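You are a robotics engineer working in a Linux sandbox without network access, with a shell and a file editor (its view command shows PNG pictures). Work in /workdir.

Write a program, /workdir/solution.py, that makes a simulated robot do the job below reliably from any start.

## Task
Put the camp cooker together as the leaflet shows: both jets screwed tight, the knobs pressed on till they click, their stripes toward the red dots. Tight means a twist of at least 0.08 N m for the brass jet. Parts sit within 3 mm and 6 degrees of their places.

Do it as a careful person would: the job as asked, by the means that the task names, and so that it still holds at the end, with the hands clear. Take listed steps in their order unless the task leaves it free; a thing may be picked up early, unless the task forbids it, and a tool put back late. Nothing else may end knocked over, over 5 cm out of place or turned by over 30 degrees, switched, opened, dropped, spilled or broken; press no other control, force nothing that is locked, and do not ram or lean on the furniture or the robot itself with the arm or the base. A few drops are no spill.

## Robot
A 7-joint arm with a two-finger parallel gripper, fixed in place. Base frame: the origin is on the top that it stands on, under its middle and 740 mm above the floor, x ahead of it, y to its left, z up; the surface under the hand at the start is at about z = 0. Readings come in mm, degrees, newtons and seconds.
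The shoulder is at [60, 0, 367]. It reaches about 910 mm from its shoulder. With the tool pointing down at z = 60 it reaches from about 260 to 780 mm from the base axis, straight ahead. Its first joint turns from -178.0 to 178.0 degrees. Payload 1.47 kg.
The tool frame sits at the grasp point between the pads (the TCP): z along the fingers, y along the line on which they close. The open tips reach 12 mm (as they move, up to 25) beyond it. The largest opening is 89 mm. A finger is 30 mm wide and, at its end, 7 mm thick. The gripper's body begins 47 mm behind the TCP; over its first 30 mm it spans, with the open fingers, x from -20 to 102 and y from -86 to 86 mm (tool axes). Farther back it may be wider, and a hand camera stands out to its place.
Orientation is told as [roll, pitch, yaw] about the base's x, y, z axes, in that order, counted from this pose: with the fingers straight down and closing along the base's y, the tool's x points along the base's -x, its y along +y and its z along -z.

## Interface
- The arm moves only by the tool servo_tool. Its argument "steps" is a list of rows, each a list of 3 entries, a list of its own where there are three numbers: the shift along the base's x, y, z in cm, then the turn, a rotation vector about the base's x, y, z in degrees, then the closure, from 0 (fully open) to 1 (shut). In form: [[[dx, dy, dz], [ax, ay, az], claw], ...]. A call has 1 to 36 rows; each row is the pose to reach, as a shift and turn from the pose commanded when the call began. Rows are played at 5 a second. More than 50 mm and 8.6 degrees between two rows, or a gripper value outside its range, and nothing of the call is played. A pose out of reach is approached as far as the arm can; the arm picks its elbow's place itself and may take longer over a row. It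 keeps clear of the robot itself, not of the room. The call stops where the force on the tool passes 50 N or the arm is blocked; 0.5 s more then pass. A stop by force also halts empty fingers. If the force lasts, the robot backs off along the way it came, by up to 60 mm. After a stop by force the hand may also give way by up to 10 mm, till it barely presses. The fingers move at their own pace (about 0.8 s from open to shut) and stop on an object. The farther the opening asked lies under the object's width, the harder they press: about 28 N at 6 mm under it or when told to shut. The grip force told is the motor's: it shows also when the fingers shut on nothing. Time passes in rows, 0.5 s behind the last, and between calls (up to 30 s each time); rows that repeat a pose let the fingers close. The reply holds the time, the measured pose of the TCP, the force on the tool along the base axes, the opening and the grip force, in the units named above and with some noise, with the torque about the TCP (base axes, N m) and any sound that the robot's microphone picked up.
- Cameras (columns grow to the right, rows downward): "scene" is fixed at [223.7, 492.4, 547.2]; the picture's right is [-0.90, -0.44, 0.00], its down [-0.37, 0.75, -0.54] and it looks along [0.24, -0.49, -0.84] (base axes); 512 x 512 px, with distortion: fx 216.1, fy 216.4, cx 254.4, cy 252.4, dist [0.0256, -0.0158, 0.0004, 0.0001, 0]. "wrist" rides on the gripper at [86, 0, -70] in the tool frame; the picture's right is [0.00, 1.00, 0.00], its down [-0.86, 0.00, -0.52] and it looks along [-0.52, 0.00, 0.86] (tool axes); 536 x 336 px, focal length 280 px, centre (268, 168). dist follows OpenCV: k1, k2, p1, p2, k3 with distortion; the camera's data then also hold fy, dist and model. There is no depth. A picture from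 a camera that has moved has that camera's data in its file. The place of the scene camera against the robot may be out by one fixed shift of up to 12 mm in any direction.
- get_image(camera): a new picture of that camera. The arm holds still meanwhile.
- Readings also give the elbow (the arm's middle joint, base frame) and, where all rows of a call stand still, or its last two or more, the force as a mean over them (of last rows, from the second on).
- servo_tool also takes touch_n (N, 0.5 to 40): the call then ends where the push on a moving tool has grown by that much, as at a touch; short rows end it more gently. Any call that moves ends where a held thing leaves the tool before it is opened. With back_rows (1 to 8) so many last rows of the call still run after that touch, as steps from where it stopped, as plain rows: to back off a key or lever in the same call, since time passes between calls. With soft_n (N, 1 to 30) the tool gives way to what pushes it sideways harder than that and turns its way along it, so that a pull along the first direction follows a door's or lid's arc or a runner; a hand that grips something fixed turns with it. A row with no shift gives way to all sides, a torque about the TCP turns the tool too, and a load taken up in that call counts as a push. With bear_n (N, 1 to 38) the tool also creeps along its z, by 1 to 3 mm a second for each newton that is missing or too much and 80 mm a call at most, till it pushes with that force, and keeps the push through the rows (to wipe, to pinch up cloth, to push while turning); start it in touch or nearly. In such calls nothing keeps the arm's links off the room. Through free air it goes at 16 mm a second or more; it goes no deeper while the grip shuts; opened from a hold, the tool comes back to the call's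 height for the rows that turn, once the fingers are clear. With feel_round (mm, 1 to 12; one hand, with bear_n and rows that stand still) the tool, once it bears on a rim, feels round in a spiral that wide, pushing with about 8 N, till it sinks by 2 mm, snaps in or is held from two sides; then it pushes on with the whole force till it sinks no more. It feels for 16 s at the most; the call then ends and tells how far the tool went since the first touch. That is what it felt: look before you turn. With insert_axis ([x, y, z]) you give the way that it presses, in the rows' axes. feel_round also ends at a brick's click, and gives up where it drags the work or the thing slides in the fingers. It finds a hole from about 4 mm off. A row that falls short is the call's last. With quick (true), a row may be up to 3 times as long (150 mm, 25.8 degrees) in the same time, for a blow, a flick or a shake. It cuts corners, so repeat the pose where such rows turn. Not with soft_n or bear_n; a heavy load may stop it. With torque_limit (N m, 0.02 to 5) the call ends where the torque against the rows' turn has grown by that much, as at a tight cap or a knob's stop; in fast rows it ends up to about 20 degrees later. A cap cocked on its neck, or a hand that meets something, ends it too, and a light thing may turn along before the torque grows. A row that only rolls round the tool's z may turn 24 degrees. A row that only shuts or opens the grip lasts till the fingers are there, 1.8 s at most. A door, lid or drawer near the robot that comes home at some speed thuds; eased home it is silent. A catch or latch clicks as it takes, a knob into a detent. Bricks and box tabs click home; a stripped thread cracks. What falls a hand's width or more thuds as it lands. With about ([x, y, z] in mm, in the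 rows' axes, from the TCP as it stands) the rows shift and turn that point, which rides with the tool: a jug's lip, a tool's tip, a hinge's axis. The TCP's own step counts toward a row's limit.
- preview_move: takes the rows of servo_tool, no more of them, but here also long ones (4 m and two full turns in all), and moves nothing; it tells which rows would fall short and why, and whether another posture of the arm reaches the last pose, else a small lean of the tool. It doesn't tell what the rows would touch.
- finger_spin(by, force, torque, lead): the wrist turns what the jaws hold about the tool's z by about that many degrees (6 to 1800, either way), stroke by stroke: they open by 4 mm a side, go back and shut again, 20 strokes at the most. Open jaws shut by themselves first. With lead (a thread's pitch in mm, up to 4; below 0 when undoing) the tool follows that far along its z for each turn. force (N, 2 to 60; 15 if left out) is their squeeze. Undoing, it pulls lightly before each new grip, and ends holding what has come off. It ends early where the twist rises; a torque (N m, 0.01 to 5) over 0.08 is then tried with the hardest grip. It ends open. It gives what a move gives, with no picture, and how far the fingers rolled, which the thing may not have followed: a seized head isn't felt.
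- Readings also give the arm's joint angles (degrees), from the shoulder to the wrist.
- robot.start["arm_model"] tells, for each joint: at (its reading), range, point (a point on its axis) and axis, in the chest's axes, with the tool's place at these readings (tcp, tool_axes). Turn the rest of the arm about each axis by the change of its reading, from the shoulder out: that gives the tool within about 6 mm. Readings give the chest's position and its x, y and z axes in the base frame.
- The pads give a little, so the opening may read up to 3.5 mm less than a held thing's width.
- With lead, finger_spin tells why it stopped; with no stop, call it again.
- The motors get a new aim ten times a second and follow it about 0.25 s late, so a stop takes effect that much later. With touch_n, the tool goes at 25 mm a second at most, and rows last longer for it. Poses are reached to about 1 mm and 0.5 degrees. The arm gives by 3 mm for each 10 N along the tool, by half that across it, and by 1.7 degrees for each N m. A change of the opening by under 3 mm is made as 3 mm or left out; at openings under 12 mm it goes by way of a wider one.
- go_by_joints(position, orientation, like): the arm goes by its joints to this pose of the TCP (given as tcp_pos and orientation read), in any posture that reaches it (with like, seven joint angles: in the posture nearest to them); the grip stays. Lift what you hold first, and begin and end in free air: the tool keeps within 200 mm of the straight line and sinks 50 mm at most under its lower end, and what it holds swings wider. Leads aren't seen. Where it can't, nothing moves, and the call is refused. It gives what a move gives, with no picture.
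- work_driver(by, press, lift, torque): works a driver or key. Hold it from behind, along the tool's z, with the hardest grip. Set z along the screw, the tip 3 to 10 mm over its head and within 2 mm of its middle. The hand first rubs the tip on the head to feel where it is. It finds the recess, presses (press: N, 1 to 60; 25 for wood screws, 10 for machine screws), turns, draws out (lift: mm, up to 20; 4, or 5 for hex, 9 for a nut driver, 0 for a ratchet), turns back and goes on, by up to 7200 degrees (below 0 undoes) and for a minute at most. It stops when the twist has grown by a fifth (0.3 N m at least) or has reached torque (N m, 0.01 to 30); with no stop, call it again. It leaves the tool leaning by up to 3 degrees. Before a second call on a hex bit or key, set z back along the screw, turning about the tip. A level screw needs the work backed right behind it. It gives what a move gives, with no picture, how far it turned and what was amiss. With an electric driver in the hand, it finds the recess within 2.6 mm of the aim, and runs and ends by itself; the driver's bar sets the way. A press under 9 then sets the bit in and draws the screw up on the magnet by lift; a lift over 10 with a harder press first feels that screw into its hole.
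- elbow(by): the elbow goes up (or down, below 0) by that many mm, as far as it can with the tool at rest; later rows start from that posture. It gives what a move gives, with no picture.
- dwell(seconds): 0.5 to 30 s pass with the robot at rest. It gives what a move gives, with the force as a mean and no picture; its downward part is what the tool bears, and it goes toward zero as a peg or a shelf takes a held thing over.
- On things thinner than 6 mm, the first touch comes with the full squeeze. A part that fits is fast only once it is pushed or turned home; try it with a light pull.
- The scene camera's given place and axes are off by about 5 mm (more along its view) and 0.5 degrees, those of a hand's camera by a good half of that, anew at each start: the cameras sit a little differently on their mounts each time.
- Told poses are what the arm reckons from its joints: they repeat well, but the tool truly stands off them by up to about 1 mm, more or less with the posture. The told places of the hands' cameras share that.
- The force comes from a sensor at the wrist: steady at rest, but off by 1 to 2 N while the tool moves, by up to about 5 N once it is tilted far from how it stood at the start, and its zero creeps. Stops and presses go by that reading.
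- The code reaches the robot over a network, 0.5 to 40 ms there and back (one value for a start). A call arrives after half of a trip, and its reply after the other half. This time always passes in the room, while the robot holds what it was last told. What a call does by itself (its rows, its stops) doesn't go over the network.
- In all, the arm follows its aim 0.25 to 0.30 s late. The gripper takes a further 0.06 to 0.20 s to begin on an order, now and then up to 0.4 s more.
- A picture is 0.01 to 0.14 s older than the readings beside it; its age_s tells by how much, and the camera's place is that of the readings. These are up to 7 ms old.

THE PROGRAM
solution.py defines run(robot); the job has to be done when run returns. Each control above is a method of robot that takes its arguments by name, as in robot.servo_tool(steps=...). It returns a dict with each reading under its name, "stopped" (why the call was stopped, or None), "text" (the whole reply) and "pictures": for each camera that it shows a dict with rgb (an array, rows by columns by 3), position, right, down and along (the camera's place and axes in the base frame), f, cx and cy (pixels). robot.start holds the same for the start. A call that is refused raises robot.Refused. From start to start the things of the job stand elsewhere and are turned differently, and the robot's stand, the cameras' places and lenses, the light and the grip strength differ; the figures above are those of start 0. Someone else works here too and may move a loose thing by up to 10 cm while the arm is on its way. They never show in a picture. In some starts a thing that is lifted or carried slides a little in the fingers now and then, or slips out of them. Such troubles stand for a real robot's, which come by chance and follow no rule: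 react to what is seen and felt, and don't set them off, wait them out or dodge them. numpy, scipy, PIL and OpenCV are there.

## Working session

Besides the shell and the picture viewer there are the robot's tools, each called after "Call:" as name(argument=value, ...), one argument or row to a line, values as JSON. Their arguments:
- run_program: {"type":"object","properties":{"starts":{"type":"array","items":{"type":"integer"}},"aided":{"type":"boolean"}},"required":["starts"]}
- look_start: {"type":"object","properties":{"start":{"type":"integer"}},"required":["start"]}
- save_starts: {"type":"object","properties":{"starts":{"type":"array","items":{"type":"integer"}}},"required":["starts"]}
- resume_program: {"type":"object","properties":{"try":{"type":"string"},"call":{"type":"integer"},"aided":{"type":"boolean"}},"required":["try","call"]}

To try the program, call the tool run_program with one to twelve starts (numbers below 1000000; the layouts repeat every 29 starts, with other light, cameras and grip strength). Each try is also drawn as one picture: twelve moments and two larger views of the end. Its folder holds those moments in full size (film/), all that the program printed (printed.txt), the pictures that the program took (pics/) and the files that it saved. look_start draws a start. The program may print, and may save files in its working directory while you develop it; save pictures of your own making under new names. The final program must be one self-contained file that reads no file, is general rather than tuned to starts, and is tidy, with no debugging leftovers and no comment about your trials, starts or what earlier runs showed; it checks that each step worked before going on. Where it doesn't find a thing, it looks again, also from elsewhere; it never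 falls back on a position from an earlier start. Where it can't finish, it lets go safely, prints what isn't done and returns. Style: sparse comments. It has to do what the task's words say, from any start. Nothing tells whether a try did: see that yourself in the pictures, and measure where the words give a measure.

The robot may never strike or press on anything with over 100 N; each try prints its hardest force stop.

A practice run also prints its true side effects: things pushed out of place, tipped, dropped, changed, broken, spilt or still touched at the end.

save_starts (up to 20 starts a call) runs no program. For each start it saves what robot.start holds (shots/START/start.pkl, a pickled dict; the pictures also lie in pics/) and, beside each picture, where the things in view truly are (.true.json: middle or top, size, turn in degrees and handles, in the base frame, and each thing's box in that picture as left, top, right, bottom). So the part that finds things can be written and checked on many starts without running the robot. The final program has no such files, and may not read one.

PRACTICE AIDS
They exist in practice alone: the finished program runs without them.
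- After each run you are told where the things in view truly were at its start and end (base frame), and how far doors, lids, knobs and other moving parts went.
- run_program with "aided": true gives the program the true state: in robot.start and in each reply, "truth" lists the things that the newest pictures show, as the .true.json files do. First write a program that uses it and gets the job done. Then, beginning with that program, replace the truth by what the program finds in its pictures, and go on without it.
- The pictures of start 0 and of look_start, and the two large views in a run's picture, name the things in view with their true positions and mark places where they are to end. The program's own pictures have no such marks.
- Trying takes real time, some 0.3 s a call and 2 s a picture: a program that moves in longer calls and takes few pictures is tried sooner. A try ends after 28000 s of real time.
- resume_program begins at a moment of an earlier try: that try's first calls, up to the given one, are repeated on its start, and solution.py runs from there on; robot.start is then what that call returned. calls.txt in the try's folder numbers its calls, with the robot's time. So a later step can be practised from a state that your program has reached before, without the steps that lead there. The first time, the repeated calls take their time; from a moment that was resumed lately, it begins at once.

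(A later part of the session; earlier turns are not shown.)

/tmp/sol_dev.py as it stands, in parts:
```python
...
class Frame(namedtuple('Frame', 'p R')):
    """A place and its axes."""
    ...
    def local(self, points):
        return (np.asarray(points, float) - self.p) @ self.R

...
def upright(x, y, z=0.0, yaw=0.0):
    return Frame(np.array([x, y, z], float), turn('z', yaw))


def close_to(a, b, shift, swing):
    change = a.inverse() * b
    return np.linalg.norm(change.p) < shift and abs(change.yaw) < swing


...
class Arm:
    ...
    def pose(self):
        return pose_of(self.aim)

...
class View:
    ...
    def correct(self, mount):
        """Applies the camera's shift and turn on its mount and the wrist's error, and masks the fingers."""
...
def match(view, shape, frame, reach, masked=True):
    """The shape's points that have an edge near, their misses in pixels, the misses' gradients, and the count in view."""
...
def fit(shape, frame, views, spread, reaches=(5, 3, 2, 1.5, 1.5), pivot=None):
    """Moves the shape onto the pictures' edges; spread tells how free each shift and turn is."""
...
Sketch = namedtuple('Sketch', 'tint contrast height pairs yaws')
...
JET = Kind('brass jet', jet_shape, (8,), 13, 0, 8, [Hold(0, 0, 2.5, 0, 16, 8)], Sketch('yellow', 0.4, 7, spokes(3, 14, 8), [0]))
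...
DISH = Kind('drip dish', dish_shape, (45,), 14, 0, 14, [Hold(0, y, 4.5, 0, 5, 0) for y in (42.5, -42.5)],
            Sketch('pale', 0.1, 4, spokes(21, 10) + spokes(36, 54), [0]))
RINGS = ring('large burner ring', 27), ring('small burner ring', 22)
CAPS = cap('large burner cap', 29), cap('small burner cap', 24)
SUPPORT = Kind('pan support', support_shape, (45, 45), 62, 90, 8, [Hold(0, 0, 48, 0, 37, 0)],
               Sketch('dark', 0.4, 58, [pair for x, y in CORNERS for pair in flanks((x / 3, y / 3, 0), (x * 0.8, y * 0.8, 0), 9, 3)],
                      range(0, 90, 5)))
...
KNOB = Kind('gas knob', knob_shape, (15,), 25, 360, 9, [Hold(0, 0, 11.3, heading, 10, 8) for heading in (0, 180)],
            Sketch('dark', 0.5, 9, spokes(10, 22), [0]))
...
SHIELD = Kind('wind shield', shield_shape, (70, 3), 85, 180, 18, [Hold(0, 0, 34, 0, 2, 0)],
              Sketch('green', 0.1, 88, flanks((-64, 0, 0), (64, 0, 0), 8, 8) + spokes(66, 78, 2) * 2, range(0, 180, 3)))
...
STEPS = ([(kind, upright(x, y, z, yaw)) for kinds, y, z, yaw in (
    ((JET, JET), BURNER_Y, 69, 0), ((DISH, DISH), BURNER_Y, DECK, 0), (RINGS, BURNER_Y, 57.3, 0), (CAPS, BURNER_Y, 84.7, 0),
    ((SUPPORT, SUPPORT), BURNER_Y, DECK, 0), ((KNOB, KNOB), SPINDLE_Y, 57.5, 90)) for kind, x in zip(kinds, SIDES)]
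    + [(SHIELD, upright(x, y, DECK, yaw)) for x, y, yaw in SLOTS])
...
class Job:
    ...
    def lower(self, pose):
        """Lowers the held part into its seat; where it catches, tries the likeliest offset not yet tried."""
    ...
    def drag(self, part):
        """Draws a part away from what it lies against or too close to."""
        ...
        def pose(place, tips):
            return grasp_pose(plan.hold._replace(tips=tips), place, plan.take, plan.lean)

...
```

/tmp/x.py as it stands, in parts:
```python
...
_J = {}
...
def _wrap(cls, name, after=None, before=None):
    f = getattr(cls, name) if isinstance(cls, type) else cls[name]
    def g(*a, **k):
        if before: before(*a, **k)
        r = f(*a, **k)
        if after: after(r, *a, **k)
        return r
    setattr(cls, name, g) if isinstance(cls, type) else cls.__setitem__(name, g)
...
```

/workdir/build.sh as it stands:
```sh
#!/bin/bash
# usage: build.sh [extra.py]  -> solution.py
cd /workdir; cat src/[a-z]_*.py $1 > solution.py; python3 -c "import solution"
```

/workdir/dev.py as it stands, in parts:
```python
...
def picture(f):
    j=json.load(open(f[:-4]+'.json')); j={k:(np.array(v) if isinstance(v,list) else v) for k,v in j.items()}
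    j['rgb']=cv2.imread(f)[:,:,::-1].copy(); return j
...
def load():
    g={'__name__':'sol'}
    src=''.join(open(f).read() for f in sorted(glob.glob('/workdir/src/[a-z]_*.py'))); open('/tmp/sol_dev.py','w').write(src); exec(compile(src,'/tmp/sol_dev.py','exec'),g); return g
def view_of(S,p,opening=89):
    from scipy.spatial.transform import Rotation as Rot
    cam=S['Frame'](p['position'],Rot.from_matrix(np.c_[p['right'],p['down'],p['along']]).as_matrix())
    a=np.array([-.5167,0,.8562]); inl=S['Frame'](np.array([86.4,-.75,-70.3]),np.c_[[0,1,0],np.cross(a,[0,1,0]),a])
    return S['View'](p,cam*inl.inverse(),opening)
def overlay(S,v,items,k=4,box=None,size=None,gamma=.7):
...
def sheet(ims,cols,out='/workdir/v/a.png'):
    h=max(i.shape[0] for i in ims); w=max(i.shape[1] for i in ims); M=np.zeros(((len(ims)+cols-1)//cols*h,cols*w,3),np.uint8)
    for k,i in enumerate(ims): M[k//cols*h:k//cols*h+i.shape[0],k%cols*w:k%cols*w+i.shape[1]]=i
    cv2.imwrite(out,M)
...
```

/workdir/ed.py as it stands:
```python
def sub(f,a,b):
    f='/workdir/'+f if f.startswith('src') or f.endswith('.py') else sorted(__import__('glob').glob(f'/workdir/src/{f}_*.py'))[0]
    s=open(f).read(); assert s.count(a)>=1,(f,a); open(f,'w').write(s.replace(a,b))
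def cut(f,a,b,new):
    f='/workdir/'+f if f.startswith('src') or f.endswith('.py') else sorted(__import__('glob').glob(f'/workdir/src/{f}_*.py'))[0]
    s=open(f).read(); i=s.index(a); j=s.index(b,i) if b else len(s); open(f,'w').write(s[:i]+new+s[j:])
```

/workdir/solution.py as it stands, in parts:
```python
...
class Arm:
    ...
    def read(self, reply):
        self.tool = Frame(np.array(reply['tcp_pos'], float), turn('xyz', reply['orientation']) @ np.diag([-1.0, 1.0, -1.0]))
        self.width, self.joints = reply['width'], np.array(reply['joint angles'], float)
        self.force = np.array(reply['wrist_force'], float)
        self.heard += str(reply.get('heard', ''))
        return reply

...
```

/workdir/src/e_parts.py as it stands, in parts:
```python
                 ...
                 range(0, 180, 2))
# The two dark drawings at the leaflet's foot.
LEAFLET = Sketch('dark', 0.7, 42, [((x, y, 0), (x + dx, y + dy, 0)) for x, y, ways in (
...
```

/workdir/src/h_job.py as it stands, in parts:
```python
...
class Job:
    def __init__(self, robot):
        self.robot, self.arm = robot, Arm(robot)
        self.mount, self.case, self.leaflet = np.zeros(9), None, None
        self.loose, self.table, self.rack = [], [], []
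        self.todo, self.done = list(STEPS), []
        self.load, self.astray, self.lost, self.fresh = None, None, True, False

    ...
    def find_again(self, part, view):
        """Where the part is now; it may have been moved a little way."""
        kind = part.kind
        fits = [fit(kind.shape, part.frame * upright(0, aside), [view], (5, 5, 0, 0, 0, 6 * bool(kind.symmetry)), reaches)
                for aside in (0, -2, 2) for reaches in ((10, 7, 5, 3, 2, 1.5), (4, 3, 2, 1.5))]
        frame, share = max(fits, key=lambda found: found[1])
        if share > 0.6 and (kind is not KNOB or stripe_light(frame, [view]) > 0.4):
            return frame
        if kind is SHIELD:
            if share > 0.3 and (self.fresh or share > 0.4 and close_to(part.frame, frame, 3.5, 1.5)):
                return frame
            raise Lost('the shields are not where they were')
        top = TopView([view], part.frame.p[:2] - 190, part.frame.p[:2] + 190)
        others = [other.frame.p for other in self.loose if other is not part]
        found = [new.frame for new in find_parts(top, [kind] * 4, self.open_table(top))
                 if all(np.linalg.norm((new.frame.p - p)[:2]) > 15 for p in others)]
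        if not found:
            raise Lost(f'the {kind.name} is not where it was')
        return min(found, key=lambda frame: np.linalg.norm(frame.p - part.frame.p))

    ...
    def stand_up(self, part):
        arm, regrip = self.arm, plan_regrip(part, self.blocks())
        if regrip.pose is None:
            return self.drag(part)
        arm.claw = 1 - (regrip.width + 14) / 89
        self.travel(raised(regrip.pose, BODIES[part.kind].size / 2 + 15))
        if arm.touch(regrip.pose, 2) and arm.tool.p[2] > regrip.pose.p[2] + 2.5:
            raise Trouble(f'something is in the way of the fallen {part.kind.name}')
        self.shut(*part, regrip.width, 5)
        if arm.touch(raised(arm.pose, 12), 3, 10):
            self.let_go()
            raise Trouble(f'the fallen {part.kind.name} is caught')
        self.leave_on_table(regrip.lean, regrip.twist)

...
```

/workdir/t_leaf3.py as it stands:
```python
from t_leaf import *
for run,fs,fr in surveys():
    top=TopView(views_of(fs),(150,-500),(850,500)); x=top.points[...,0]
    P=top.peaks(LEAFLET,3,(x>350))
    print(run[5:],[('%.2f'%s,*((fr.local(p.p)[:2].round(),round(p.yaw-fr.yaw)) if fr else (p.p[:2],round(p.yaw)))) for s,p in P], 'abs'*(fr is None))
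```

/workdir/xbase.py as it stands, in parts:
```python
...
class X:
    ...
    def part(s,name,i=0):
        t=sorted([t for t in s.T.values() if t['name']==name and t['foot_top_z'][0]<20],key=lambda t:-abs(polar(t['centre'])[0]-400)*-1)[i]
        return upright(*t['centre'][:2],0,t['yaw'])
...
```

```bash
cd /workdir && ./py <<'E'
from ed import *
cut('e','# The two dark',None,"""# The two dark drawings at the leaflet's foot: points in them, and the ways from there to bare paper.
DRAWINGS = {(-143, 17): [(-18, 0), (0, -13)], (-120, 36): [(-45, 0), (0, 27)], (-82, 30): [(55, 0), (0, 28)], (-60, 22): [(18, 0), (8, -18)],
            (-136, 32): [(-55, 0)], (-92, 11): [(75, 0)], (-102, 42): [(70, 0)], (48, 22): [(-16, 0)], (149, 22): [(16, 0)],
            (73, 25): [(-58, 0), (0, 24)], (124, 25): [(60, 0), (0, 24)], (98, 34): [(-90, 0)], (98, 16): [(90, 0)]}
LEAFLET = Sketch('dark', 0.6, 42, [((x, y, 0), (x + dx, y + dy, 0)) for (x, y), ways in DRAWINGS.items() for dx, dy in ways],
                 np.arange(-130, -49, 1.5))
""")
sub('h',"self.load, self.astray, self.lost, self.fresh = None, None, True, False","self.load, self.astray = None, None\n        self.lost, self.fresh, self.hemmed_in = True, False, False")
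sub('h',"""        if regrip.pose is None:
            return self.drag(part)""","""        if regrip.pose is None or self.hemmed_in:
            self.hemmed_in = False
            return self.drag(part)""")
sub('h',"""regrip.pose.p[2] + 2.5:
""","""regrip.pose.p[2] + 2.5:
            self.hemmed_in = True
""")
E
python3 t_leaf3.py | sed 's/array//g' | cut -c1-90; grep -n -B6 -A3 "shields are not" runs/071_start89/log.txt runs/070_start68/log.txt | cut -c1-170
```

```text
068_start61 [('0.99', ([-4.,  0.]), 1), ('0.76', ([-20., -38.]), -25), ('0.71', ([ 9., 28.
068_start62 [('0.98', ([-1.,  4.]), 2), ('0.77', ([-166., -142.]), -24), ('0.72', ([185., 
068_start63 [('0.98', ([-1.,  1.]), 2), ('0.85', ([-168., -201.]), -8), ('0.81', ([-180., 
068_start64 [('0.98', ([1., 1.]), 0), ('0.77', ([-165., -121.]), -16), ('0.74', ([-143., -
068_start65 [('0.97', ([ 0., -1.]), -1), ('0.70', ([-20., -38.]), -25), ('0.66', ([ 238., 
068_start66 [('1.00', ([-2., -4.]), 2), ('0.86', ([-137., -162.]), -12), ('0.75', ([-112.,
070_start67 [('0.96', ([ 2., -1.]), 0), ('0.81', ([-157., -126.]), 9), ('0.76', ([419., -3
070_start68 [('0.97', ([562., -84.]), -88), ('0.83', ([436., 176.]), -84), ('0.79', ([438.
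070_start69 [('0.97', ([530., 130.]), -88), ('0.69', ([558., 124.]), -76), ('0.67', ([528.
070_start70 [('0.95', ([498., 126.]), -88), ('0.80', ([382., 314.]), -104), ('0.74', ([370
070_start71 [('0.98', ([538., 226.]), -80), ('0.75', ([408., 298.]), -56), ('0.71', ([488.
070_start72 [('0.98', ([558., -18.]), -97), ('0.82', ([368., 196.]), -76), ('0.79', ([356.
071_start73 [('0.99', ([516., -56.]), -86), ('0.76', ([388., 176.]), -102), ('0.73', ([444
071_start76 [('1.00', ([550., 160.]), -96), ('0.88', ([480., -46.]), -73), ('0.78', ([514.
071_start87 [('1.00', ([-2.,  6.]), 2), ('0.83', ([-240., -118.]), -33), ('0.76', ([-270.,
071_start88 [('0.98', ([1., 4.]), 1), ('0.79', ([-253., -138.]), 39), ('0.71', ([-22., -62
071_start89 [('0.97', ([568.,  22.]), -96), ('0.78', ([416., 224.]), -113), ('0.77', ([380
071_start90 [('0.98', ([0., 0.]), 1), ('0.77', ([-20., -36.]), -25), ('0.69', ([ 7., 31.])
071_start91 [('0.99', ([1., 2.]), 1), ('0.80', ([-148., -143.]), -24), ('0.73', ([ 4., 28.
071_start92 [('0.99', ([-2.,  3.]), 2), ('0.86', ([-172., -203.]), -9), ('0.79', ([-147., 
runs/071_start89/log.txt-146-[387 #69 870s]     check_load [-0.  -0.1  1.2] [-0.  0.  0.] 0.56
runs/071_start89/log.txt-147-[387 #69 870s]     check_case [0.3 0.  0.2] [0. 0. 0.] 0.56
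runs/071_start89/log.txt-148-[389 #69 879s]     touch [ 0.4  0.3 13. ] [-0.3  0.2  1.5] w 2.0
runs/071_start89/log.txt-149-[392 #69 887s]     touch [-0.8 -0.4  5.8] [0.1 0.  0.9] w 2.0
runs/071_start89/log.txt-150-[397 #70 894s] FACE 0.47 [25 22] [ 83.7  60.9 218.5]
runs/071_start89/log.txt-151-[397 #70 894s] WIND SHIELD [479.4 346.2] cost 0 lean 0  r543 b39 t54 r251 b-30 t25
runs/071_start89/log.txt:152:[402 #71 903s] TROUBLE the shields are not where they were
runs/071_start89/log.txt-153-[435 #81 941s] SURVEY 1 of 1 [285.   33.1  -0.2] -94.6 [ 3.7  1.4  3.5  0.1 -0.1 -0.1 -0.  -0.1  0.1] [566.  22.   0.]
runs/071_start89/log.txt-154-[435 #81 941s] WIND SHIELD [478.6 345.5] cost 0 lean 0  r542 b39 t52 r251 b-30 t25
runs/071_start89/log.txt-155-[437 #82 951s]     again [-0.6 -0.8  0. ] 0.0
--
runs/070_start68/log.txt-114-[350 #65 788s]     check_load [-0.   0.   0.1] [0. 0. 0.] 0.67
runs/070_start68/log.txt-115-[350 #65 788s]     check_case [-0.  -0.5 -0. ] [-0. -0. -0.] 0.48
runs/070_start68/log.txt-116-[352 #65 797s]     touch [ 0.6  0.1 13.6] [0.5 0.2 0. ] w 1.9
runs/070_start68/log.txt-117-[355 #65 805s]     touch [ 0.3 -0.1  6. ] [ 0.5 -0.1 -0.2] w 1.9
runs/070_start68/log.txt-118-[360 #66 812s] FACE 0.36 [25 23] [-88.9  63.9 225. ]
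runs/070_start68/log.txt-119-[360 #66 812s] WIND SHIELD [488.7 265.5] cost 16 lean 0  r504 b31 t59 r369 b-17 t-84
runs/070_start68/log.txt:120:[362 #67 817s] TROUBLE the shields are not where they were
runs/070_start68/log.txt-121-[395 #77 850s] SURVEY 2 of 2 [338.7 -19.4   0. ] -101.9 [ 0.  -0.4 -4.4  0.3 -0.  -0.1  0.   0.1  0.1] [562. -90.   0.]
runs/070_start68/log.txt-122-[395 #77 850s] WIND SHIELD [445.9 263.6] cost 8 lean 0  r467 b34 t57 r369 b-17 t-84
runs/070_start68/log.txt-123-[397 #78 863s]     again [-0.1 -0.2 -0. ] 0.2
```

```bash
cd /workdir && cat > t_again.py <<'E'
import dev,glob,re,json,os,sys,numpy as np
S=dev.load(); globals().update({k:v for k,v in S.items() if not k.startswith('__')})
K={k.name:k for k in (JET,DISH,*RINGS,*CAPS,SUPPORT,KNOB,SHIELD)}
def cases(pat):
    for run in sorted(glob.glob(pat)):
        if not os.path.exists(run+'/log.txt'): continue
        fs=sorted(glob.glob(run+'/pics/*wrist.png'),key=lambda f:int(os.path.basename(f).split('_')[0]))
        snaps=json.load(open(run+'/snap.json'))
        if not snaps or len(fs)<30: continue
        mount=np.array(list(snaps.values())[0]['mount']); kind=None
        for l in open(run+'/log.txt'):
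            m=re.match(r'\[(\d+) #(\d+) \S+\]\s+(.*)',l)
            if not m: continue
            n,k,t=int(m[1]),int(m[2]),m[3]
            nums=lambda s:[float(x) for x in re.findall(r'-?\d+\.?\d*',s)]
            name=t.split(' [')[0].lower()
            if name in K and t[0].isupper():
                kind=K[name]; xy=np.array(nums(t)[:2]); sn=[s for c,s in snaps.items() if int(c)<=n][-1]
                c=[Frame(np.array(f[0]),np.array(f[1])) for nm,f in sn['loose'] if nm==name and np.linalg.norm(np.array(f[0][:2])-xy)<1]
                fr=c[0] if c else None
            elif (t.startswith('again') or 'not where' in t) and fr:
                v=dev.view_of(S,dev.picture(fs[k]),kind.holds[0].width+kind.slack); v.correct(mount)
                yield run[5:],k,kind,fr,v,t
if __name__=='__main__':
  out=[]; ims=[]
  for run,k,kind,fr,v,t in cases('runs/0[6-7]*'):
    if kind is not SHIELD: continue
    fits=[fit(kind.shape,fr*upright(0,a),[v],(5,5,0,0,0,6),r) for a in (0,-2,2) for r in ((10,7,5,3,2,1.5),(4,3,2,1.5))]
    f,s=max(fits,key=lambda f:f[1]); out.append(s)
    if s<.5 or 'not' in t: print(run,k,'%.2f'%s,fr.local(f.p),round(f.yaw-fr.yaw,1),t[:20]); 
    if 'not' in t: ims.append(dev.overlay(S,v,[(kind.shape,f)],size=760))
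  print(np.sort(out)); dev.sheet(ims,2)
E
python3 t_again.py
```

```text
068_start66 75 0.49 [-0.38  0.19  0.  ] -0.1 again [-0.4  0.2  0.
070_start67 82 0.49 [-2.03 -1.7   0.  ] -0.4 again [-2.  -1.7  0.
070_start68 67 0.54 [ 0.38 -0.49 -0.  ] 1.5 TROUBLE the shields 
070_start69 69 0.48 [-0.43 -1.69 -0.  ] 0.8 again [ 0.2 -0.4  0.
071_start89 71 0.52 [-0.88  0.08  0.  ] -1.5 TROUBLE the shields 
[0.48 0.49 0.49 0.5  0.5  0.51 0.51 0.52 0.54 0.54 0.54 0.54 0.55 0.55 0.56 0.56 0.56 0.56 0.57 0.57 0.57 0.58 0.58 0.58 0.59 0.59 0.59 0.59 0.59 0.6  0.6  0.6  0.6
 0.6  0.6  0.6  0.6  0.61 0.61 0.61 0.61 0.61 0.61 0.61 0.62 0.63 0.63 0.63 0.64 0.64 0.64 0.64 0.64 0.64 0.64 0.65 0.65 0.65 0.66 0.66 0.66 0.67 0.67 0.68 0.68 0.68
 0.68 0.69 0.7  0.7  0.71 0.71 0.74 0.89]
```

View /workdir/v/a.png

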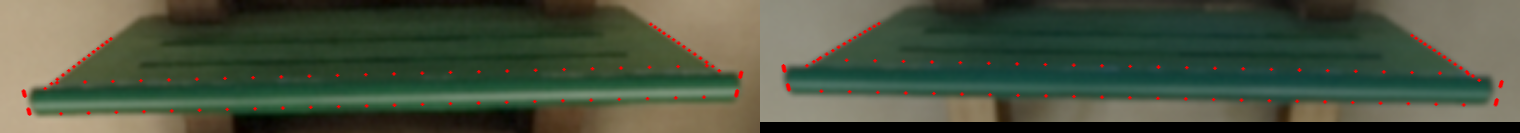

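```bash
cd /workdir && ./py <<'E'
from ed import *
sub('h',"close_to(part.frame, frame, 3.5, 1.5)","close_to(part.frame, frame, 4.5, 2.5)")
E
cat resume.sh; cat > /tmp/y.py <<'E'
def _init(r, job, robot):
    job.done, job.todo = list(STEPS[:4]), list(STEPS[4:])
_wrap(Job, '__init__', _init)
_adv = Job.advance
def _a(job):
    if len(job.done) >= 5: job.todo = []; return
    return _adv(job)
Job.advance = _a
_J['lines'] = 25
E
cat dbg.py /tmp/y.py > /tmp/x.py; ./build.sh /tmp/x.py
```

```text
#!/bin/bash
# resume.sh RUN DONE [extra.py]: builds solution.py that goes on from the step DONE of RUN; prints the call number
python3 - "$1" "$2" <<'P'
import json,sys
S=json.load(open(f'/workdir/runs/{sys.argv[1]}/snap.json')); n=min(int(k) for k,v in S.items() if v['done']==int(sys.argv[2]))
open('/tmp/r.py','w').write(open('/workdir/dbg.py').read()+'\n_restore(%r)\n_J["n"]=%d\n'%(S[str(n)],n)); print('call',n)
P
[ -n "$3" ] && cat "$3" >> /tmp/r.py
/workdir/build.sh /tmp/r.py
```

Call:
resume_program(
  try="071_start87",
  call=171,
  aided=true,
)

```text
start 87: the program ran to its end; ended at 1064 s after 284 calls; force stops 0; side effects: none; picture: runs/072_start87/film.png
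truly, at the start (base frame, mm): cooker case middle [272.0, 111.0, 39.0], turned -98.0 degrees; drip dish middle [69.0, 416.0, 7.0], turned -103.0 degrees; large burner ring middle [509.0, -414.0, 17.0], turned 88.0 degrees; large burner cap middle [179.0, -181.0, 8.0], turned -58.0 degrees; pan support middle [220.0, 365.0, 31.0], turned -90.0 degrees; drip dish middle [446.0, -167.0, 7.0], turned -93.0 degrees; small burner ring middle [342.0, -170.0, 17.0], turned -148.0 degrees; small burner cap middle [138.0, -302.0, 8.0], turned -93.0 degrees; pan support middle [463.0, -285.0, 31.0], turned 87.0 degrees; wind shield middle [400.0, 400.0, 49.0], turned -80.0 degrees; wind shield middle [442.0, 407.0, 49.0], turned -80.0 degrees; wind shield middle [483.0, 414.0, 49.0], turned -80.0 degrees; wind shield middle [524.0, 421.0, 49.0], turned -80.0 degrees; brass jet middle [241.0, -250.0, 7.0], turned 92.0 degrees; gas knob middle [264.0, -158.0, 13.0], turned -134.0 degrees; gas knob middle [448.0, 61.0, 13.0], turned 176.0 degrees
truly, at the end (base frame, mm): cooker case middle [271.0, 111.0, 39.0], turned -99.0 degrees; drip dish middle [273.0, 38.0, 62.0], turned 170.0 degrees; large burner ring middle [296.0, 195.0, 74.0], turned 117.0 degrees; large burner cap middle [179.0, -181.0, 8.0], turned -58.0 degrees; pan support middle [220.0, 365.0, 31.0], turned -90.0 degrees; drip dish middle [296.0, 196.0, 62.0], turned 1.0 degrees; small burner ring middle [342.0, -170.0, 17.0], turned -148.0 degrees; small burner cap middle [138.0, -302.0, 8.0], turned -93.0 degrees; pan support middle [463.0, -285.0, 31.0], turned 86.0 degrees; wind shield middle [400.0, 400.0, 49.0], turned -80.0 degrees; wind shield middle [442.0, 407.0, 49.0], turned -80.0 degrees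; wind shield middle [483.0, 414.0, 49.0], turned -80.0 degrees; wind shield middle [524.0, 421.0, 49.0], turned -80.0 degrees; brass jet middle [272.0, 37.0, 76.0], turned 159.0 degrees; gas knob middle [264.0, -158.0, 13.0], turned -134.0 degrees; brass jet middle [296.0, 195.0, 76.0], turned 49.0 degrees
[55 #14 552s] SURVEY 12 of 12 [275.6 117.4   0. ] -98.4 [ 0.5  2.8 -2.6  0.1  0.1  0.1  0.1 -0.  -0.1] [564.  
[57 #15 577s] TROUBLE the large burner ring is not where it was
[93 #25 619s] SURVEY 11 of 12 [275.6 117.4   0. ] -98.4 [ 0.5  2.8 -2.6  0.1  0.1  0.1  0.1 -0.  -0.1] [560.  
[144 #39 721s] SEEK large burner ring 1.11 [550.7   4.9  27.1] tilt 165 [(array([548.,   5.,  29.]), 143)]
[144 #39 721s] REGRIP cost 109 [538.2   3.6  30.7] tw 5 -20 -> -50.0 0
[170 #43 790s] SEEK large burner ring 2.11 [ 523.4 -183.6   17.4] tilt 179 []
[170 #43 790s] REGRIP cost 37 [ 523.5 -184.3   27.8] tw -53 35 -> -50.0 0
[176 #43 815s] TROUBLE something is in the way of the fallen large burner ring
[190 #47 842s] SEEK large burner ring 2.04 [ 523.5 -183.5   17.2] tilt 180 []
[190 #47 842s] REGRIP cost 37 [ 523.6 -184.3   27.8] tw -53 35 -> -50.0 0
[190 #47 842s] DRAG
[205 #51 889s] SEEK large burner ring 2.05 [ 477.3 -156.1   16.9] tilt 179 [(array([ 477., -156.,   17.]), 180
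[205 #51 889s] REGRIP cost 36 [ 477.8 -156.8   27.8] tw -24 35 -> -50.0 0
[231 #55 954s] SEEK large burner ring 1.80 [ 480.9 -150.1   22.9] tilt 70 [(array([ 481., -150.,   25.]), 67)]
[231 #55 954s] REGRIP cost 2 [ 495.  -153.5   41.5] tw 7 25 -> -45.2763169529469 0
[259 #59 1019s] SEEK large burner ring 2.03 [ 465.3 -148.1   17.5] tilt 1 [(array([ 465., -148.,   17.]), 0)]
END 1063.8 todo []
```

```bash
cd /workdir && cut -c1-170 runs/072_start87/log.txt; ls runs/072_start87/film; sed -n '340,350p' runs/072_start87/calls.txt | cut -c1-200
```

```text
[55 #14 552s] SURVEY 12 of 12 [275.6 117.4   0. ] -98.4 [ 0.5  2.8 -2.6  0.1  0.1  0.1  0.1 -0.  -0.1] [564.  64.   0.]
[55 #14 552s] LARGE BURNER RING [554.    5.1] cost 17 lean -24  r487 b0 t9 r301 b38 t32
[57 #15 577s] TROUBLE the large burner ring is not where it was
[93 #25 619s] SURVEY 11 of 12 [275.6 117.4   0. ] -98.4 [ 0.5  2.8 -2.6  0.1  0.1  0.1  0.1 -0.  -0.1] [560.  64.   0.]
[144 #39 721s] SEEK large burner ring 1.11 [550.7   4.9  27.1] tilt 165 [(array([548.,   5.,  29.]), 143)]
[144 #39 721s] REGRIP cost 109 [538.2   3.6  30.7] tw 5 -20 -> -50.0 0
[149 #39 749s]   rest (array([ 482.9, -153.9,   28.3]), -30)
[154 #39 761s]     touch [ 0.8 -0.4  3.6] [ 1.8  1.2 -0.6] w 54.3
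[170 #43 790s] SEEK large burner ring 2.11 [ 523.4 -183.6   17.4] tilt 179 []
[170 #43 790s] REGRIP cost 37 [ 523.5 -184.3   27.8] tw -53 35 -> -50.0 0
[176 #43 815s]     touch [ 0.9 -0.5  9.6] [-0.5 -0.3  1.2] w 67.5
[176 #43 815s] TROUBLE something is in the way of the fallen large burner ring
[190 #47 842s] SEEK large burner ring 2.04 [ 523.5 -183.5   17.2] tilt 180 []
[190 #47 842s] REGRIP cost 37 [ 523.6 -184.3   27.8] tw -53 35 -> -50.0 0
[190 #47 842s] DRAG
[192 #47 860s]     touch [ 0.1 -0.5  7.7] [0.  0.  1.4] w 0.0
[205 #51 889s] SEEK large burner ring 2.05 [ 477.3 -156.1   16.9] tilt 179 [(array([ 477., -156.,   17.]), 180)]
[205 #51 889s] REGRIP cost 36 [ 477.8 -156.8   27.8] tw -24 35 -> -50.0 0
[210 #51 912s]   rest (array([ 482.9, -153.9,   30.2]), 0)
[215 #51 924s]     touch [ 0.2 -0.2  4.7] [ 0.5  0.3 -0.3] w 53.1
[231 #55 954s] SEEK large burner ring 1.80 [ 480.9 -150.1   22.9] tilt 70 [(array([ 481., -150.,   25.]), 67)]
[231 #55 954s] REGRIP cost 2 [ 495.  -153.5   41.5] tw 7 25 -> -45.2763169529469 0
[239 #55 981s]   rest (array([ 454.7, -143.6,   37.6]), 0)
[244 #55 992s]     touch [-0.1 -0.5  3.8] [ 0.7  0.4 -1.2] w 54.0
[259 #59 1019s] SEEK large burner ring 2.03 [ 465.3 -148.1   17.5] tilt 1 [(array([ 465., -148.,   17.]), 0)]
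[259 #59 1019s] LARGE BURNER RING [ 465.3 -148. ] cost 0 lean 0  r431 b-20 t-3 r306 b39 t2
[263 #60 1032s]     again [-0.1  0.1 -0. ] 0.0
[268 #61 1038s]     grip [-0.4  0.1 -0. ] [ 0.  0. -0.] 0.69
[269 #61 1039s]     width 53.1
[276 #62 1051s]     check_load [-0.   0.5  0.2] [ 0.  0. -0.] 0.74
[276 #62 1051s]     check_load [-0.   0.5 -4.8] [ 0.  0. -0.] 0.72
[276 #62 1051s]     check_load [ 0.  -0.   0.9] [ 0. -0.  0.] 0.15
[276 #62 1051s]     check_case [ 0.1 -0.   0.1] [-0.   0.  -0.1] 0.93
[278 #62 1057s]     touch [-0.  -0.5  5.7] [-0.2  0.4  1. ] w 53.1
[282 #63 1061s]     looks_seated [-0.4 -0.1  0. ] [ 0. -0.  0.] 0.87
00_0s.png
01_24s.png
02_48s.png
03_71s.png
04_110s.png
05_239s.png
06_324s.png
07_442s.png
08_577s.png
09_740s.png
10_868s.png
11_1064s.png
340 789.9 s servo_tool
341 789.9 s get_image
342 803.7 s servo_tool
343 805.5 s servo_tool
344 806.5 s go_by_joints
345 807.3 s servo_tool
346 811.1 s servo_tool
347 815.4 s servo_tool
348 816.8 s servo_tool
349 818.0 s servo_tool
350 824.2 s servo_tool
```

```bash
cd /workdir; cat drill2.py; ./py <<'E'
import glob,re
n=0
for f in sorted(glob.glob('runs/0[4-7]*/log.txt')):
    L=open(f).read().split('\n')
    if '#14' not in L[0] or '_DROP' in open(f.replace('log.txt','solution.py')).read(): continue
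    n+=1; kind=None
    for i,l in enumerate(L):
        m=re.match(r'\[.*?\] ([A-Z ]{8,}) \[',l)
        if m and 'cost' in l: kind=m[1]
        if 'TROUBLE' in l and ('left the tool' in l or 'slipped' in l):
            s=[x for x in L[i:i+8] if 'SEEK' in x]
            print(f[5:16],kind,re.sub(r'array|\s+',' ',s[0].split('tilt')[1]) if s else '')
print(n)
E
```

```text
# drill: the first carry of each listed step is dropped somewhere on its way by opening the fingers
import random as _rd
_DROP = {}
_travel = Job.travel
def _drop(job, goal):
    k = len(job.done)
    if not job.load or k not in _DROP or goal.p[2] < 70: return _travel(job, goal)
    rng = _rd.Random(int(job.case.p[0]) + k); lo, hi, *to = _DROP.pop(k)
    if to: goal = Pose(np.array(to[:3], float), polar(to)[1] + to[3], 0.0)
    arm, glide = job.arm, job.arm.glide
    def part_way(way, step):
        n = max(2, int(len(way) * rng.uniform(lo, hi))); glide(way[:max(n - 3, 1)], step)
        rows = [r for a, b in zip([arm.pose] + way[max(n - 3, 1):n + 1], way[max(n - 3, 1):n + 1]) for r in straight(a, b, step)][:6] or [arm.pose]
        claw = max(1 - (arm.width + (30 if job.load.kind is SHIELD else 12)) / 89, 0)
        steps = [[((tool_at(q).p - arm.aim.p) / 10).tolist(), Rotation.from_matrix(tool_at(q).R @ arm.aim.R.T).as_rotvec(degrees=True).tolist(),
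                  1.0 if i < len(rows) - 3 else claw] for i, q in enumerate(rows)]
        arm.read(arm.robot.servo_tool(steps=steps)); arm.aim = arm.tool; arm.play([arm.pose] * 3); job.load = job.load._replace(width=200)
        raise Trouble('drill drop %s %.2f at %s' % (job.load.kind.name, n / len(way), arm.tool.place(job.load.held.p)))
    arm.glide = part_way
    try: _travel(job, goal)
    finally: del arm.glide
Job.travel = _drop
_adv = Job.advance
def _capped(job):
    _J['tries'] = _J.get('tries', 0) + 1 if _J.get('left') == len(job.todo) else 0; _J['left'] = len(job.todo)
    if _J['tries'] > 6 or len(job.done) >= _J.get('until', 99): job.todo.clear(); return
    _adv(job)
Job.advance = _capped
_TOPPLE = {}
_travel2 = Job.travel
def _topple(job, goal):
    k = len(job.done)
    if not job.load or k not in _TOPPLE: return _travel2(job, goal)
    roll, z = _TOPPLE.pop(k); arm = job.arm
    spot = free_spots(job.table, job.blocks())[0][1]
    over = Pose(spot + 130 * UP, polar(spot)[1], 0.0); _travel(job, over)
    arm.line(over._replace(roll=roll)); arm.line(Pose(spot + z * UP, over.heading, 0.0, roll))
    at = arm.tool.place(job.load.held.p); arm.jaws(arm.width + 25); arm.line(raised(arm.pose, 60)); arm.line(over)
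    job.astray, job.load = at, None
    raise Trouble('drill topple at %s' % at)
Job.travel = _topple
_SLIDE = {}
_grip = Job.grip
def _slid(job, plan):
    _grip(job, plan); k = len(job.done)
    if k in _SLIDE:
        s, arm = _SLIDE.pop(k), job.arm; top = arm.pose
        arm.line(raised(top, -26), 6); arm.jaws(16); arm.line(raised(top, s - 26), 6); arm.jaws(0); arm.play([arm.pose]); _log('LEANS slid', s, arm.width)
        arm.line(raised(top, max(0, s - 26)), 6)
Job.grip = _slid
_cl = Job.check_load
def _cl2(job, view):
    before = job.load.held; _cl(job, view); _log('LEANS check', (job.load.held.p - before.p), job.arm.width)
Job.check_load = _cl2
_ASKEW = set()
_cl3 = Job.check_load
def _cl4(job, view):
    if len(job.done) in _ASKEW: _ASKEW.remove(len(job.done)); raise Trouble('drill askew')
    _cl3(job, view)
Job.check_load = _cl4
055_start30 BRASS JET  94 [( ([ 271., -181., 8.]), 87)]
055_start30 PAN SUPPORT  0 [( ([ 63., 330., 31.]), 0)]
055_start32 DRIP DISH  0 [( ([235., 293., 7.]), 0)]
055_start38 DRIP DISH  1 [( ([189., 405., 7.]), 0)]
055_start42 SMALL BURNER RING  90 [( ([ 221., -218., 22.]), 90)]
060_start46 LARGE BURNER RING  0 [( ([ 305., -188., 17.]), 0)]
060_start46 LARGE BURNER CAP  179 [( ([ 341., -148., 8.]), 180)]
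060_start46 LARGE BURNER CAP  179 [( ([ 390., -167., 8.]), 180)]
066_start60 DRIP DISH  0 [( ([319., 266., 7.]), 0)]
066_start60 LARGE BURNER RING  180 [( ([ 241., -330., 17.]), 180)]
066_start60 LARGE BURNER CAP  1 [( ([ 290., -323., 8.]), 0)]
066_start60 GAS KNOB  0 [( ([ 468., -122., 13.]), 0)]
066_start74 LARGE BURNER RING  1 [( ([ 396., -171., 17.]), 0)]
068_start61 BRASS JET  95 [( ([219., 256., 8.]), 87)]
068_start63 GAS KNOB  0 [( ([ 525., -374., 13.]), 0)]
068_start63 GAS KNOB  0 [( ([485., 4., 13.]), 0)]
070_start67 LARGE BURNER RING  70 [( ([428., 265., 25.]), 67)]
070_start71 SMALL BURNER RING  180 []
070_start72 SMALL BURNER RING  1 [( ([ 569., -369., 17.]), 0)]
071_start87 LARGE BURNER RING  171 [( ([548., 5., 29.]), 143)]
47
```

```bash
cd /workdir && (cat dbg.py drill2.py; echo "_DROP.update({2:(0.5,0.8),3:(0.6,0.9)}); _J['until']=4; _J['lines']=16; Job.check_load=_cl") > /tmp/x.py; ./build.sh /tmp/x.py
```

```text
(no output)
```

Call:
run_program(
  starts=[93,94,95,96],
  aided=true,
)

```text
start 93: the program ran to its end; ended at 677 s after 272 calls; force stops 0; side effects: none; picture: runs/073_start93/film.png
truly, at the start (base frame, mm): cooker case middle [273.0, 56.0, 39.0], turned -94.0 degrees; drip dish middle [93.0, 538.0, 7.0], turned -42.0 degrees; large burner ring middle [377.0, -439.0, 17.0], turned 21.0 degrees; large burner cap middle [313.0, -333.0, 8.0], turned -173.0 degrees; pan support middle [176.0, 374.0, 31.0], turned -38.0 degrees; drip dish middle [447.0, -288.0, 7.0], turned 63.0 degrees; small burner ring middle [352.0, -180.0, 17.0], turned -170.0 degrees; small burner cap middle [43.0, -309.0, 8.0], turned 74.0 degrees; pan support middle [607.0, -329.0, 31.0], turned -20.0 degrees; wind shield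 middle [327.0, 334.0, 49.0], turned -58.0 degrees; wind shield middle [363.0, 356.0, 49.0], turned -58.0 degrees; wind shield middle [398.0, 379.0, 49.0], turned -58.0 degrees; wind shield middle [434.0, 401.0, 49.0], turned -58.0 degrees; gas knob middle [273.0, -169.0, 13.0], turned -104.0 degrees; gas knob middle [286.0, -237.0, 13.0], turned 110.0 degrees; cooker leaflet middle [614.0, 109.0, 133.0], turned -85.0 degrees
truly, at the end (base frame, mm): cooker case middle [273.0, 56.0, 39.0], turned -94.0 degrees; drip dish middle [291.0, 143.0, 62.0], turned -116.0 degrees; pan support middle [176.0, 374.0, 31.0], turned -38.0 degrees; drip dish middle [280.0, -17.0, 62.0], turned 101.0 degrees; small burner ring middle [352.0, -180.0, 17.0], turned -170.0 degrees; small burner cap middle [43.0, -309.0, 8.0], turned 74.0 degrees; pan support middle [607.0, -329.0, 31.0], turned -20.0 degrees; wind shield middle [327.0, 334.0, 49.0], turned -58.0 degrees; wind shield middle [363.0, 356.0, 49.0], turned -58.0 degrees; wind shield middle [398.0, 379.0, 49.0], turned -58.0 degrees; wind shield middle [434.0, 401.0, 49.0], turned -58.0 degrees; brass jet middle [280.0, -17.0, 76.0], turned 65.0 degrees; gas knob middle [273.0, -169.0, 13.0], turned -104.0 degrees; brass jet middle [290.0, 142.0, 76.0], turned -117.0 degrees; gas knob middle [286.0, -237.0, 13.0], turned 110.0 degrees; cooker leaflet middle [614.0, 109.0, 133.0], turned -85.0 degrees
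[52 #14 73s] SURVEY 16 of 16 [276.8  63.1   0. ] -94.1 [-4.1  0.6  2.5  0.   0.3  0.1  0.  -0.   0.3] [520.  9
[120 #22 399s] TROUBLE drill drop drip dish 0.75 at [356.6 111.7  93.5]
[153 #30 457s] SEEK drip dish 2.11 [435.9 104.6   7. ] tilt 1 [(array([435., 105.,   7.]), 0)]
[186 #36 513s] TROUBLE drill drop drip dish 0.72 at [314.5 -19.3  93.9]
[225 #44 577s] SEEK drip dish 2.01 [363.7 -21.3  80.1] tilt 0 [(array([363., -21.,  80.]), 0)]
[225 #44 577s] REGRIP cost 0 [356.3 -63.1 102.2] tw 2 0 -> -0.2497649132290726 0
[250 #48 637s] SEEK drip dish 2.14 [ 449.7 -231.2    7.2] tilt 1 [(array([ 449., -231.,    7.]), 0)]
END 677.4 todo []

start 94: the program ran to its end; ended at 745 s after 317 calls; force stops 0; side effects: none; picture: runs/073_start94/film.png
truly, at the start (base frame, mm): cooker case middle [295.0, 206.0, 39.0], turned 92.0 degrees; drip dish middle [123.0, 615.0, 7.0], turned -114.0 degrees; large burner ring middle [425.0, -232.0, 17.0], turned 164.0 degrees; large burner cap middle [159.0, -140.0, 8.0], turned 10.0 degrees; pan support middle [75.0, 337.0, 31.0], turned 122.0 degrees; drip dish middle [477.0, -88.0, 7.0], turned 84.0 degrees; small burner ring middle [295.0, -46.0, 17.0], turned 114.0 degrees; small burner cap middle [376.0, -77.0, 8.0], turned 41.0 degrees; pan support middle [537.0, -253.0, 31.0], turned 178.0 degrees; wind shield middle [242.0, 502.0, 49.0], turned -80.0 degrees; wind shield middle [284.0, 509.0, 49.0], turned -80.0 degrees; wind shield middle [325.0, 517.0, 49.0], turned -80.0 degrees; wind shield middle [366.0, 524.0, 49.0], turned -80.0 degrees; brass jet middle [326.0, -235.0, 7.0], turned -130.0 degrees; gas knob middle [232.0, -202.0, 13.0], turned -59.0 degrees; brass jet middle [114.0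, -294.0, 7.0], turned -57.0 degrees
truly, at the end (base frame, mm): cooker case middle [295.0, 206.0, 39.0], turned 92.0 degrees; drip dish middle [281.0, 279.0, 62.0], turned -144.0 degrees; large burner ring middle [425.0, -232.0, 17.0], turned 164.0 degrees; large burner cap middle [159.0, -140.0, 8.0], turned 10.0 degrees; pan support middle [75.0, 337.0, 31.0], turned 122.0 degrees; drip dish middle [286.0, 118.0, 62.0], turned 115.0 degrees; small burner ring middle [295.0, -46.0, 17.0], turned 114.0 degrees; small burner cap middle [376.0, -77.0, 8.0], turned 41.0 degrees; pan support middle [537.0, -253.0, 31.0], turned 178.0 degrees; wind shield middle [242.0, 502.0, 49.0], turned -80.0 degrees; wind shield middle [284.0, 509.0, 49.0], turned -80.0 degrees; wind shield middle [325.0, 517.0, 49.0], turned -80.0 degrees; wind shield middle [366.0, 524.0, 49.0], turned -80.0 degrees; brass jet middle [281.0, 278.0, 76.0], turned 0.0 degrees; gas knob middle [232.0, -202.0, 13.0], turned -59.0 degrees; brass jet middle [285.0, 118.0, 76.0], turned 64.0 degrees
[49 #14 64s] SURVEY 16 of 16 [292.7 199.    0. ] 91.5 [ 3.5  3.1  6.3  0.3 -0.1  0.  -0.   0.1  0.1] [484. 230
[91 #18 235s] TROUBLE the brass jet was not gripped
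[118 #26 285s] SEEK brass jet 1.91 [ 389.4 -290.2    6.7] tilt 1 [(array([ 389., -291.,    7.]), 0)]
[162 #31 454s] TROUBLE drill drop drip dish 0.53 at [196.5 320.   85.1]
[181 #35 484s] SEEK drip dish 2.02 [199.6 328.9  80.3] tilt 0 [(array([199., 329.,  80.]), 0)]
[181 #35 484s] REGRIP cost 0 [236.6 307.9 102.4] tw 0 0 -> -0.024679399268280933 0
[206 #39 544s] SEEK drip dish 2.18 [ 72.6 512.4   7.3] tilt 1 [(array([ 72., 512.,   7.]), 0)]
[249 #45 612s] TROUBLE drill drop drip dish 0.84 at [281.2 278.1  93.8]
[269 #49 642s] SEEK drip dish 1.92 [263.4 309.5  78. ] tilt 21 [(array([263., 309.,  78.]), 22)]
[269 #49 642s] REGRIP cost 0 [305.3 317.1  99.8] tw 44 5 -> -15.557462879974057 -0
[296 #53 707s] SEEK drip dish 2.18 [ 71.5 512.3   7.2] tilt 0 [(array([ 71., 512.,   7.]), 0)]
END 745.1 todo []

start 95: the program ran to its end; ended at 721 s after 315 calls; force stops 0; side effects: none; picture: runs/073_start95/film.png
truly, at the start (base frame, mm): cooker case middle [299.0, 77.0, 39.0], turned -91.0 degrees; drip dish middle [252.0, 555.0, 7.0], turned 91.0 degrees; large burner ring middle [287.0, -283.0, 17.0], turned 55.0 degrees; large burner cap middle [194.0, -329.0, 8.0], turned -112.0 degrees; pan support middle [179.0, 431.0, 31.0], turned 127.0 degrees; drip dish middle [416.0, -208.0, 7.0], turned -102.0 degrees; small burner ring middle [559.0, -143.0, 17.0], turned -173.0 degrees; small burner cap middle [453.0, -56.0, 8.0], turned 101.0 degrees; pan support middle [469.0, -348.0, 31.0], turned 29.0 degrees; wind shield middle [329.0, 390.0, 49.0], turned -102.0 degrees; wind shield middle [370.0, 381.0, 49.0], turned -102.0 degrees; wind shield middle [411.0, 373.0, 49.0], turned -102.0 degrees; wind shield middle [452.0, 364.0,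 49.0], turned -102.0 degrees; brass jet middle [202.0, -134.0, 7.0], turned 96.0 degrees; gas knob middle [268.0, -213.0, 13.0], turned 174.0 degrees; brass jet middle [181.0, -183.0, 7.0], turned -51.0 degrees
truly, at the end (base frame, mm): cooker case middle [298.0, 77.0, 39.0], turned -91.0 degrees; drip dish middle [310.0, 4.0, 62.0], turned 122.0 degrees; large burner ring middle [287.0, -283.0, 17.0], turned 55.0 degrees; large burner cap middle [194.0, -329.0, 8.0], turned -112.0 degrees; pan support middle [179.0, 431.0, 31.0], turned 127.0 degrees; drip dish middle [312.0, 164.0, 62.0], turned -53.0 degrees; small burner ring middle [559.0, -143.0, 17.0], turned -173.0 degrees; small burner cap middle [453.0, -56.0, 8.0], turned 101.0 degrees; pan support middle [469.0, -348.0, 31.0], turned 29.0 degrees; wind shield middle [329.0, 390.0, 49.0], turned -102.0 degrees; wind shield middle [370.0, 381.0, 49.0], turned -102.0 degrees; wind shield middle [411.0, 373.0, 49.0], turned -102.0 degrees; wind shield middle [452.0, 364.0, 49.0], turned -102.0 degrees; brass jet middle [310.0, 4.0, 76.0], turned 171.0 degrees; gas knob middle [268.0, -213.0, 13.0], turned 174.0 degrees; brass jet middle [311.0, 164.0, 76.0], turned 39.0 degrees
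[55 #14 69s] SURVEY 16 of 16 [302.3  84.2   0. ] -90.6 [-1.3  1.4  0.   0.2 -0.2  0.1  0.  -0.1  0. ] [558. 12
[90 #17 244s] BRASS JET [ 203.2 -134.8] cost 14 lean 9 detour r195 b-43 t-26 r358 b64 t0
[153 #24 447s] TROUBLE drill drop drip dish 0.49 at [102.4 357.5  45.8]
[172 #28 476s] SEEK drip dish 2.13 [106.7 380.5   7.2] tilt 0 [(array([107., 380.,   7.]), 0)]
[214 #34 546s] TROUBLE drill drop drip dish 0.62 at [291.7 141.   94.1]
[255 #42 605s] SEEK drip dish 1.79 [253.4 188.6  74.1] tilt 16 [(array([253., 188.,  74.]), 17)]
[255 #42 605s] REGRIP cost 1 [216.3 167.8  96. ] tw -104 -5 -> 11.409003981337005 0
[292 #46 681s] SEEK drip dish 2.10 [ 420.6 -181.6    6.7] tilt 1 [(array([ 420., -182.,    7.]), 0)]
END 721.3 todo []

start 96: the program ran to its end; ended at 653 s after 277 calls; force stops 0; side effects: none; picture: runs/073_start96/film.png
truly, at the start (base frame, mm): cooker case middle [286.0, 76.0, 39.0], turned -89.0 degrees; drip dish middle [325.0, 563.0, 7.0], turned 92.0 degrees; large burner ring middle [110.0, -203.0, 17.0], turned -155.0 degrees; large burner cap middle [239.0, -391.0, 8.0], turned -34.0 degrees; pan support middle [136.0, 506.0, 31.0], turned 56.0 degrees; drip dish middle [385.0, -165.0, 7.0], turned -90.0 degrees; small burner ring middle [442.0, 31.0, 17.0], turned 79.0 degrees; small burner cap middle [441.0, -372.0, 8.0], turned -133.0 degrees; pan support middle [528.0, -188.0, 31.0], turned -119.0 degrees; wind shield middle [272.0, 376.0, 49.0], turned -69.0 degrees; wind shield middle [311.0, 391.0, 49.0], turned -69.0 degrees; wind shield middle [350.0, 406.0, 49.0], turned -69.0 degrees; wind shield middle [390.0, 421.0, 49.0], turned -69.0 degrees; brass jet middle [269.0, -144.0, 7.0], turned -80.0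 degrees; gas knob middle [192.0, -229.0, 13.0], turned -42.0 degrees; brass jet middle [160.0, -322.0, 7.0], turned -21.0 degrees
truly, at the end (base frame, mm): cooker case middle [286.0, 76.0, 39.0], turned -89.0 degrees; drip dish middle [298.0, 3.0, 62.0], turned 88.0 degrees; large burner ring middle [110.0, -203.0, 17.0], turned -155.0 degrees; large burner cap middle [239.0, -391.0, 8.0], turned -34.0 degrees; pan support middle [136.0, 506.0, 31.0], turned 56.0 degrees; drip dish middle [297.0, 163.0, 62.0], turned -49.0 degrees; small burner ring middle [442.0, 31.0, 17.0], turned 79.0 degrees; small burner cap middle [441.0, -372.0, 8.0], turned -133.0 degrees; pan support middle [528.0, -188.0, 31.0], turned -119.0 degrees; wind shield middle [272.0, 376.0, 49.0], turned -69.0 degrees; wind shield middle [311.0, 391.0, 49.0], turned -69.0 degrees; wind shield middle [351.0, 406.0, 49.0], turned -69.0 degrees; wind shield middle [390.0, 421.0, 49.0], turned -69.0 degrees; brass jet middle [299.0, 3.0, 76.0], turned -5.0 degrees; gas knob middle [192.0, -229.0, 13.0], turned -42.0 degrees; brass jet middle [297.0, 163.0, 76.0], turned 84.0 degrees
[55 #14 68s] SURVEY 16 of 16 [289.1  83.4   0. ] -89.1 [ 0.8 -1.4  3.3 -0.1 -0.3 -0.2  0.  -0.  -0.1] [490. 13
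[125 #22 392s] TROUBLE drill drop drip dish 0.64 at [232.9 274.1  85. ]
[142 #26 420s] SEEK drip dish 2.10 [231.2 298.8   7.2] tilt 1 [(array([231., 299.,   7.]), 0)]
[182 #32 482s] TROUBLE drill drop drip dish 0.78 at [309.7  17.8  93.5]
[223 #40 540s] SEEK drip dish 1.87 [320.8  68.3  67.2] tilt 6 [(array([321.,  68.,  67.]), 7)]
[223 #40 540s] REGRIP cost 1 [287.9  41.3  89.9] tw -60 15 -> 21.34681782059233 0
[255 #44 616s] SEEK drip dish 2.16 [ 382.  -215.3    6.9] tilt 0 [(array([ 382., -215.,    7.]), 0)]
END 652.6 todo []
```

```bash
cd /workdir; (cat dbg.py drill2.py; echo "_DROP.update({8:(0.55,0.8),9:(0.6,0.9),10:(0.6,0.9),11:(0.6,0.9)}); _J['until']=12; _J['lines']=22; Job.check_load=_cl") > /tmp/x.py; ./build.sh /tmp/x.py
```

```text
(no output)
```

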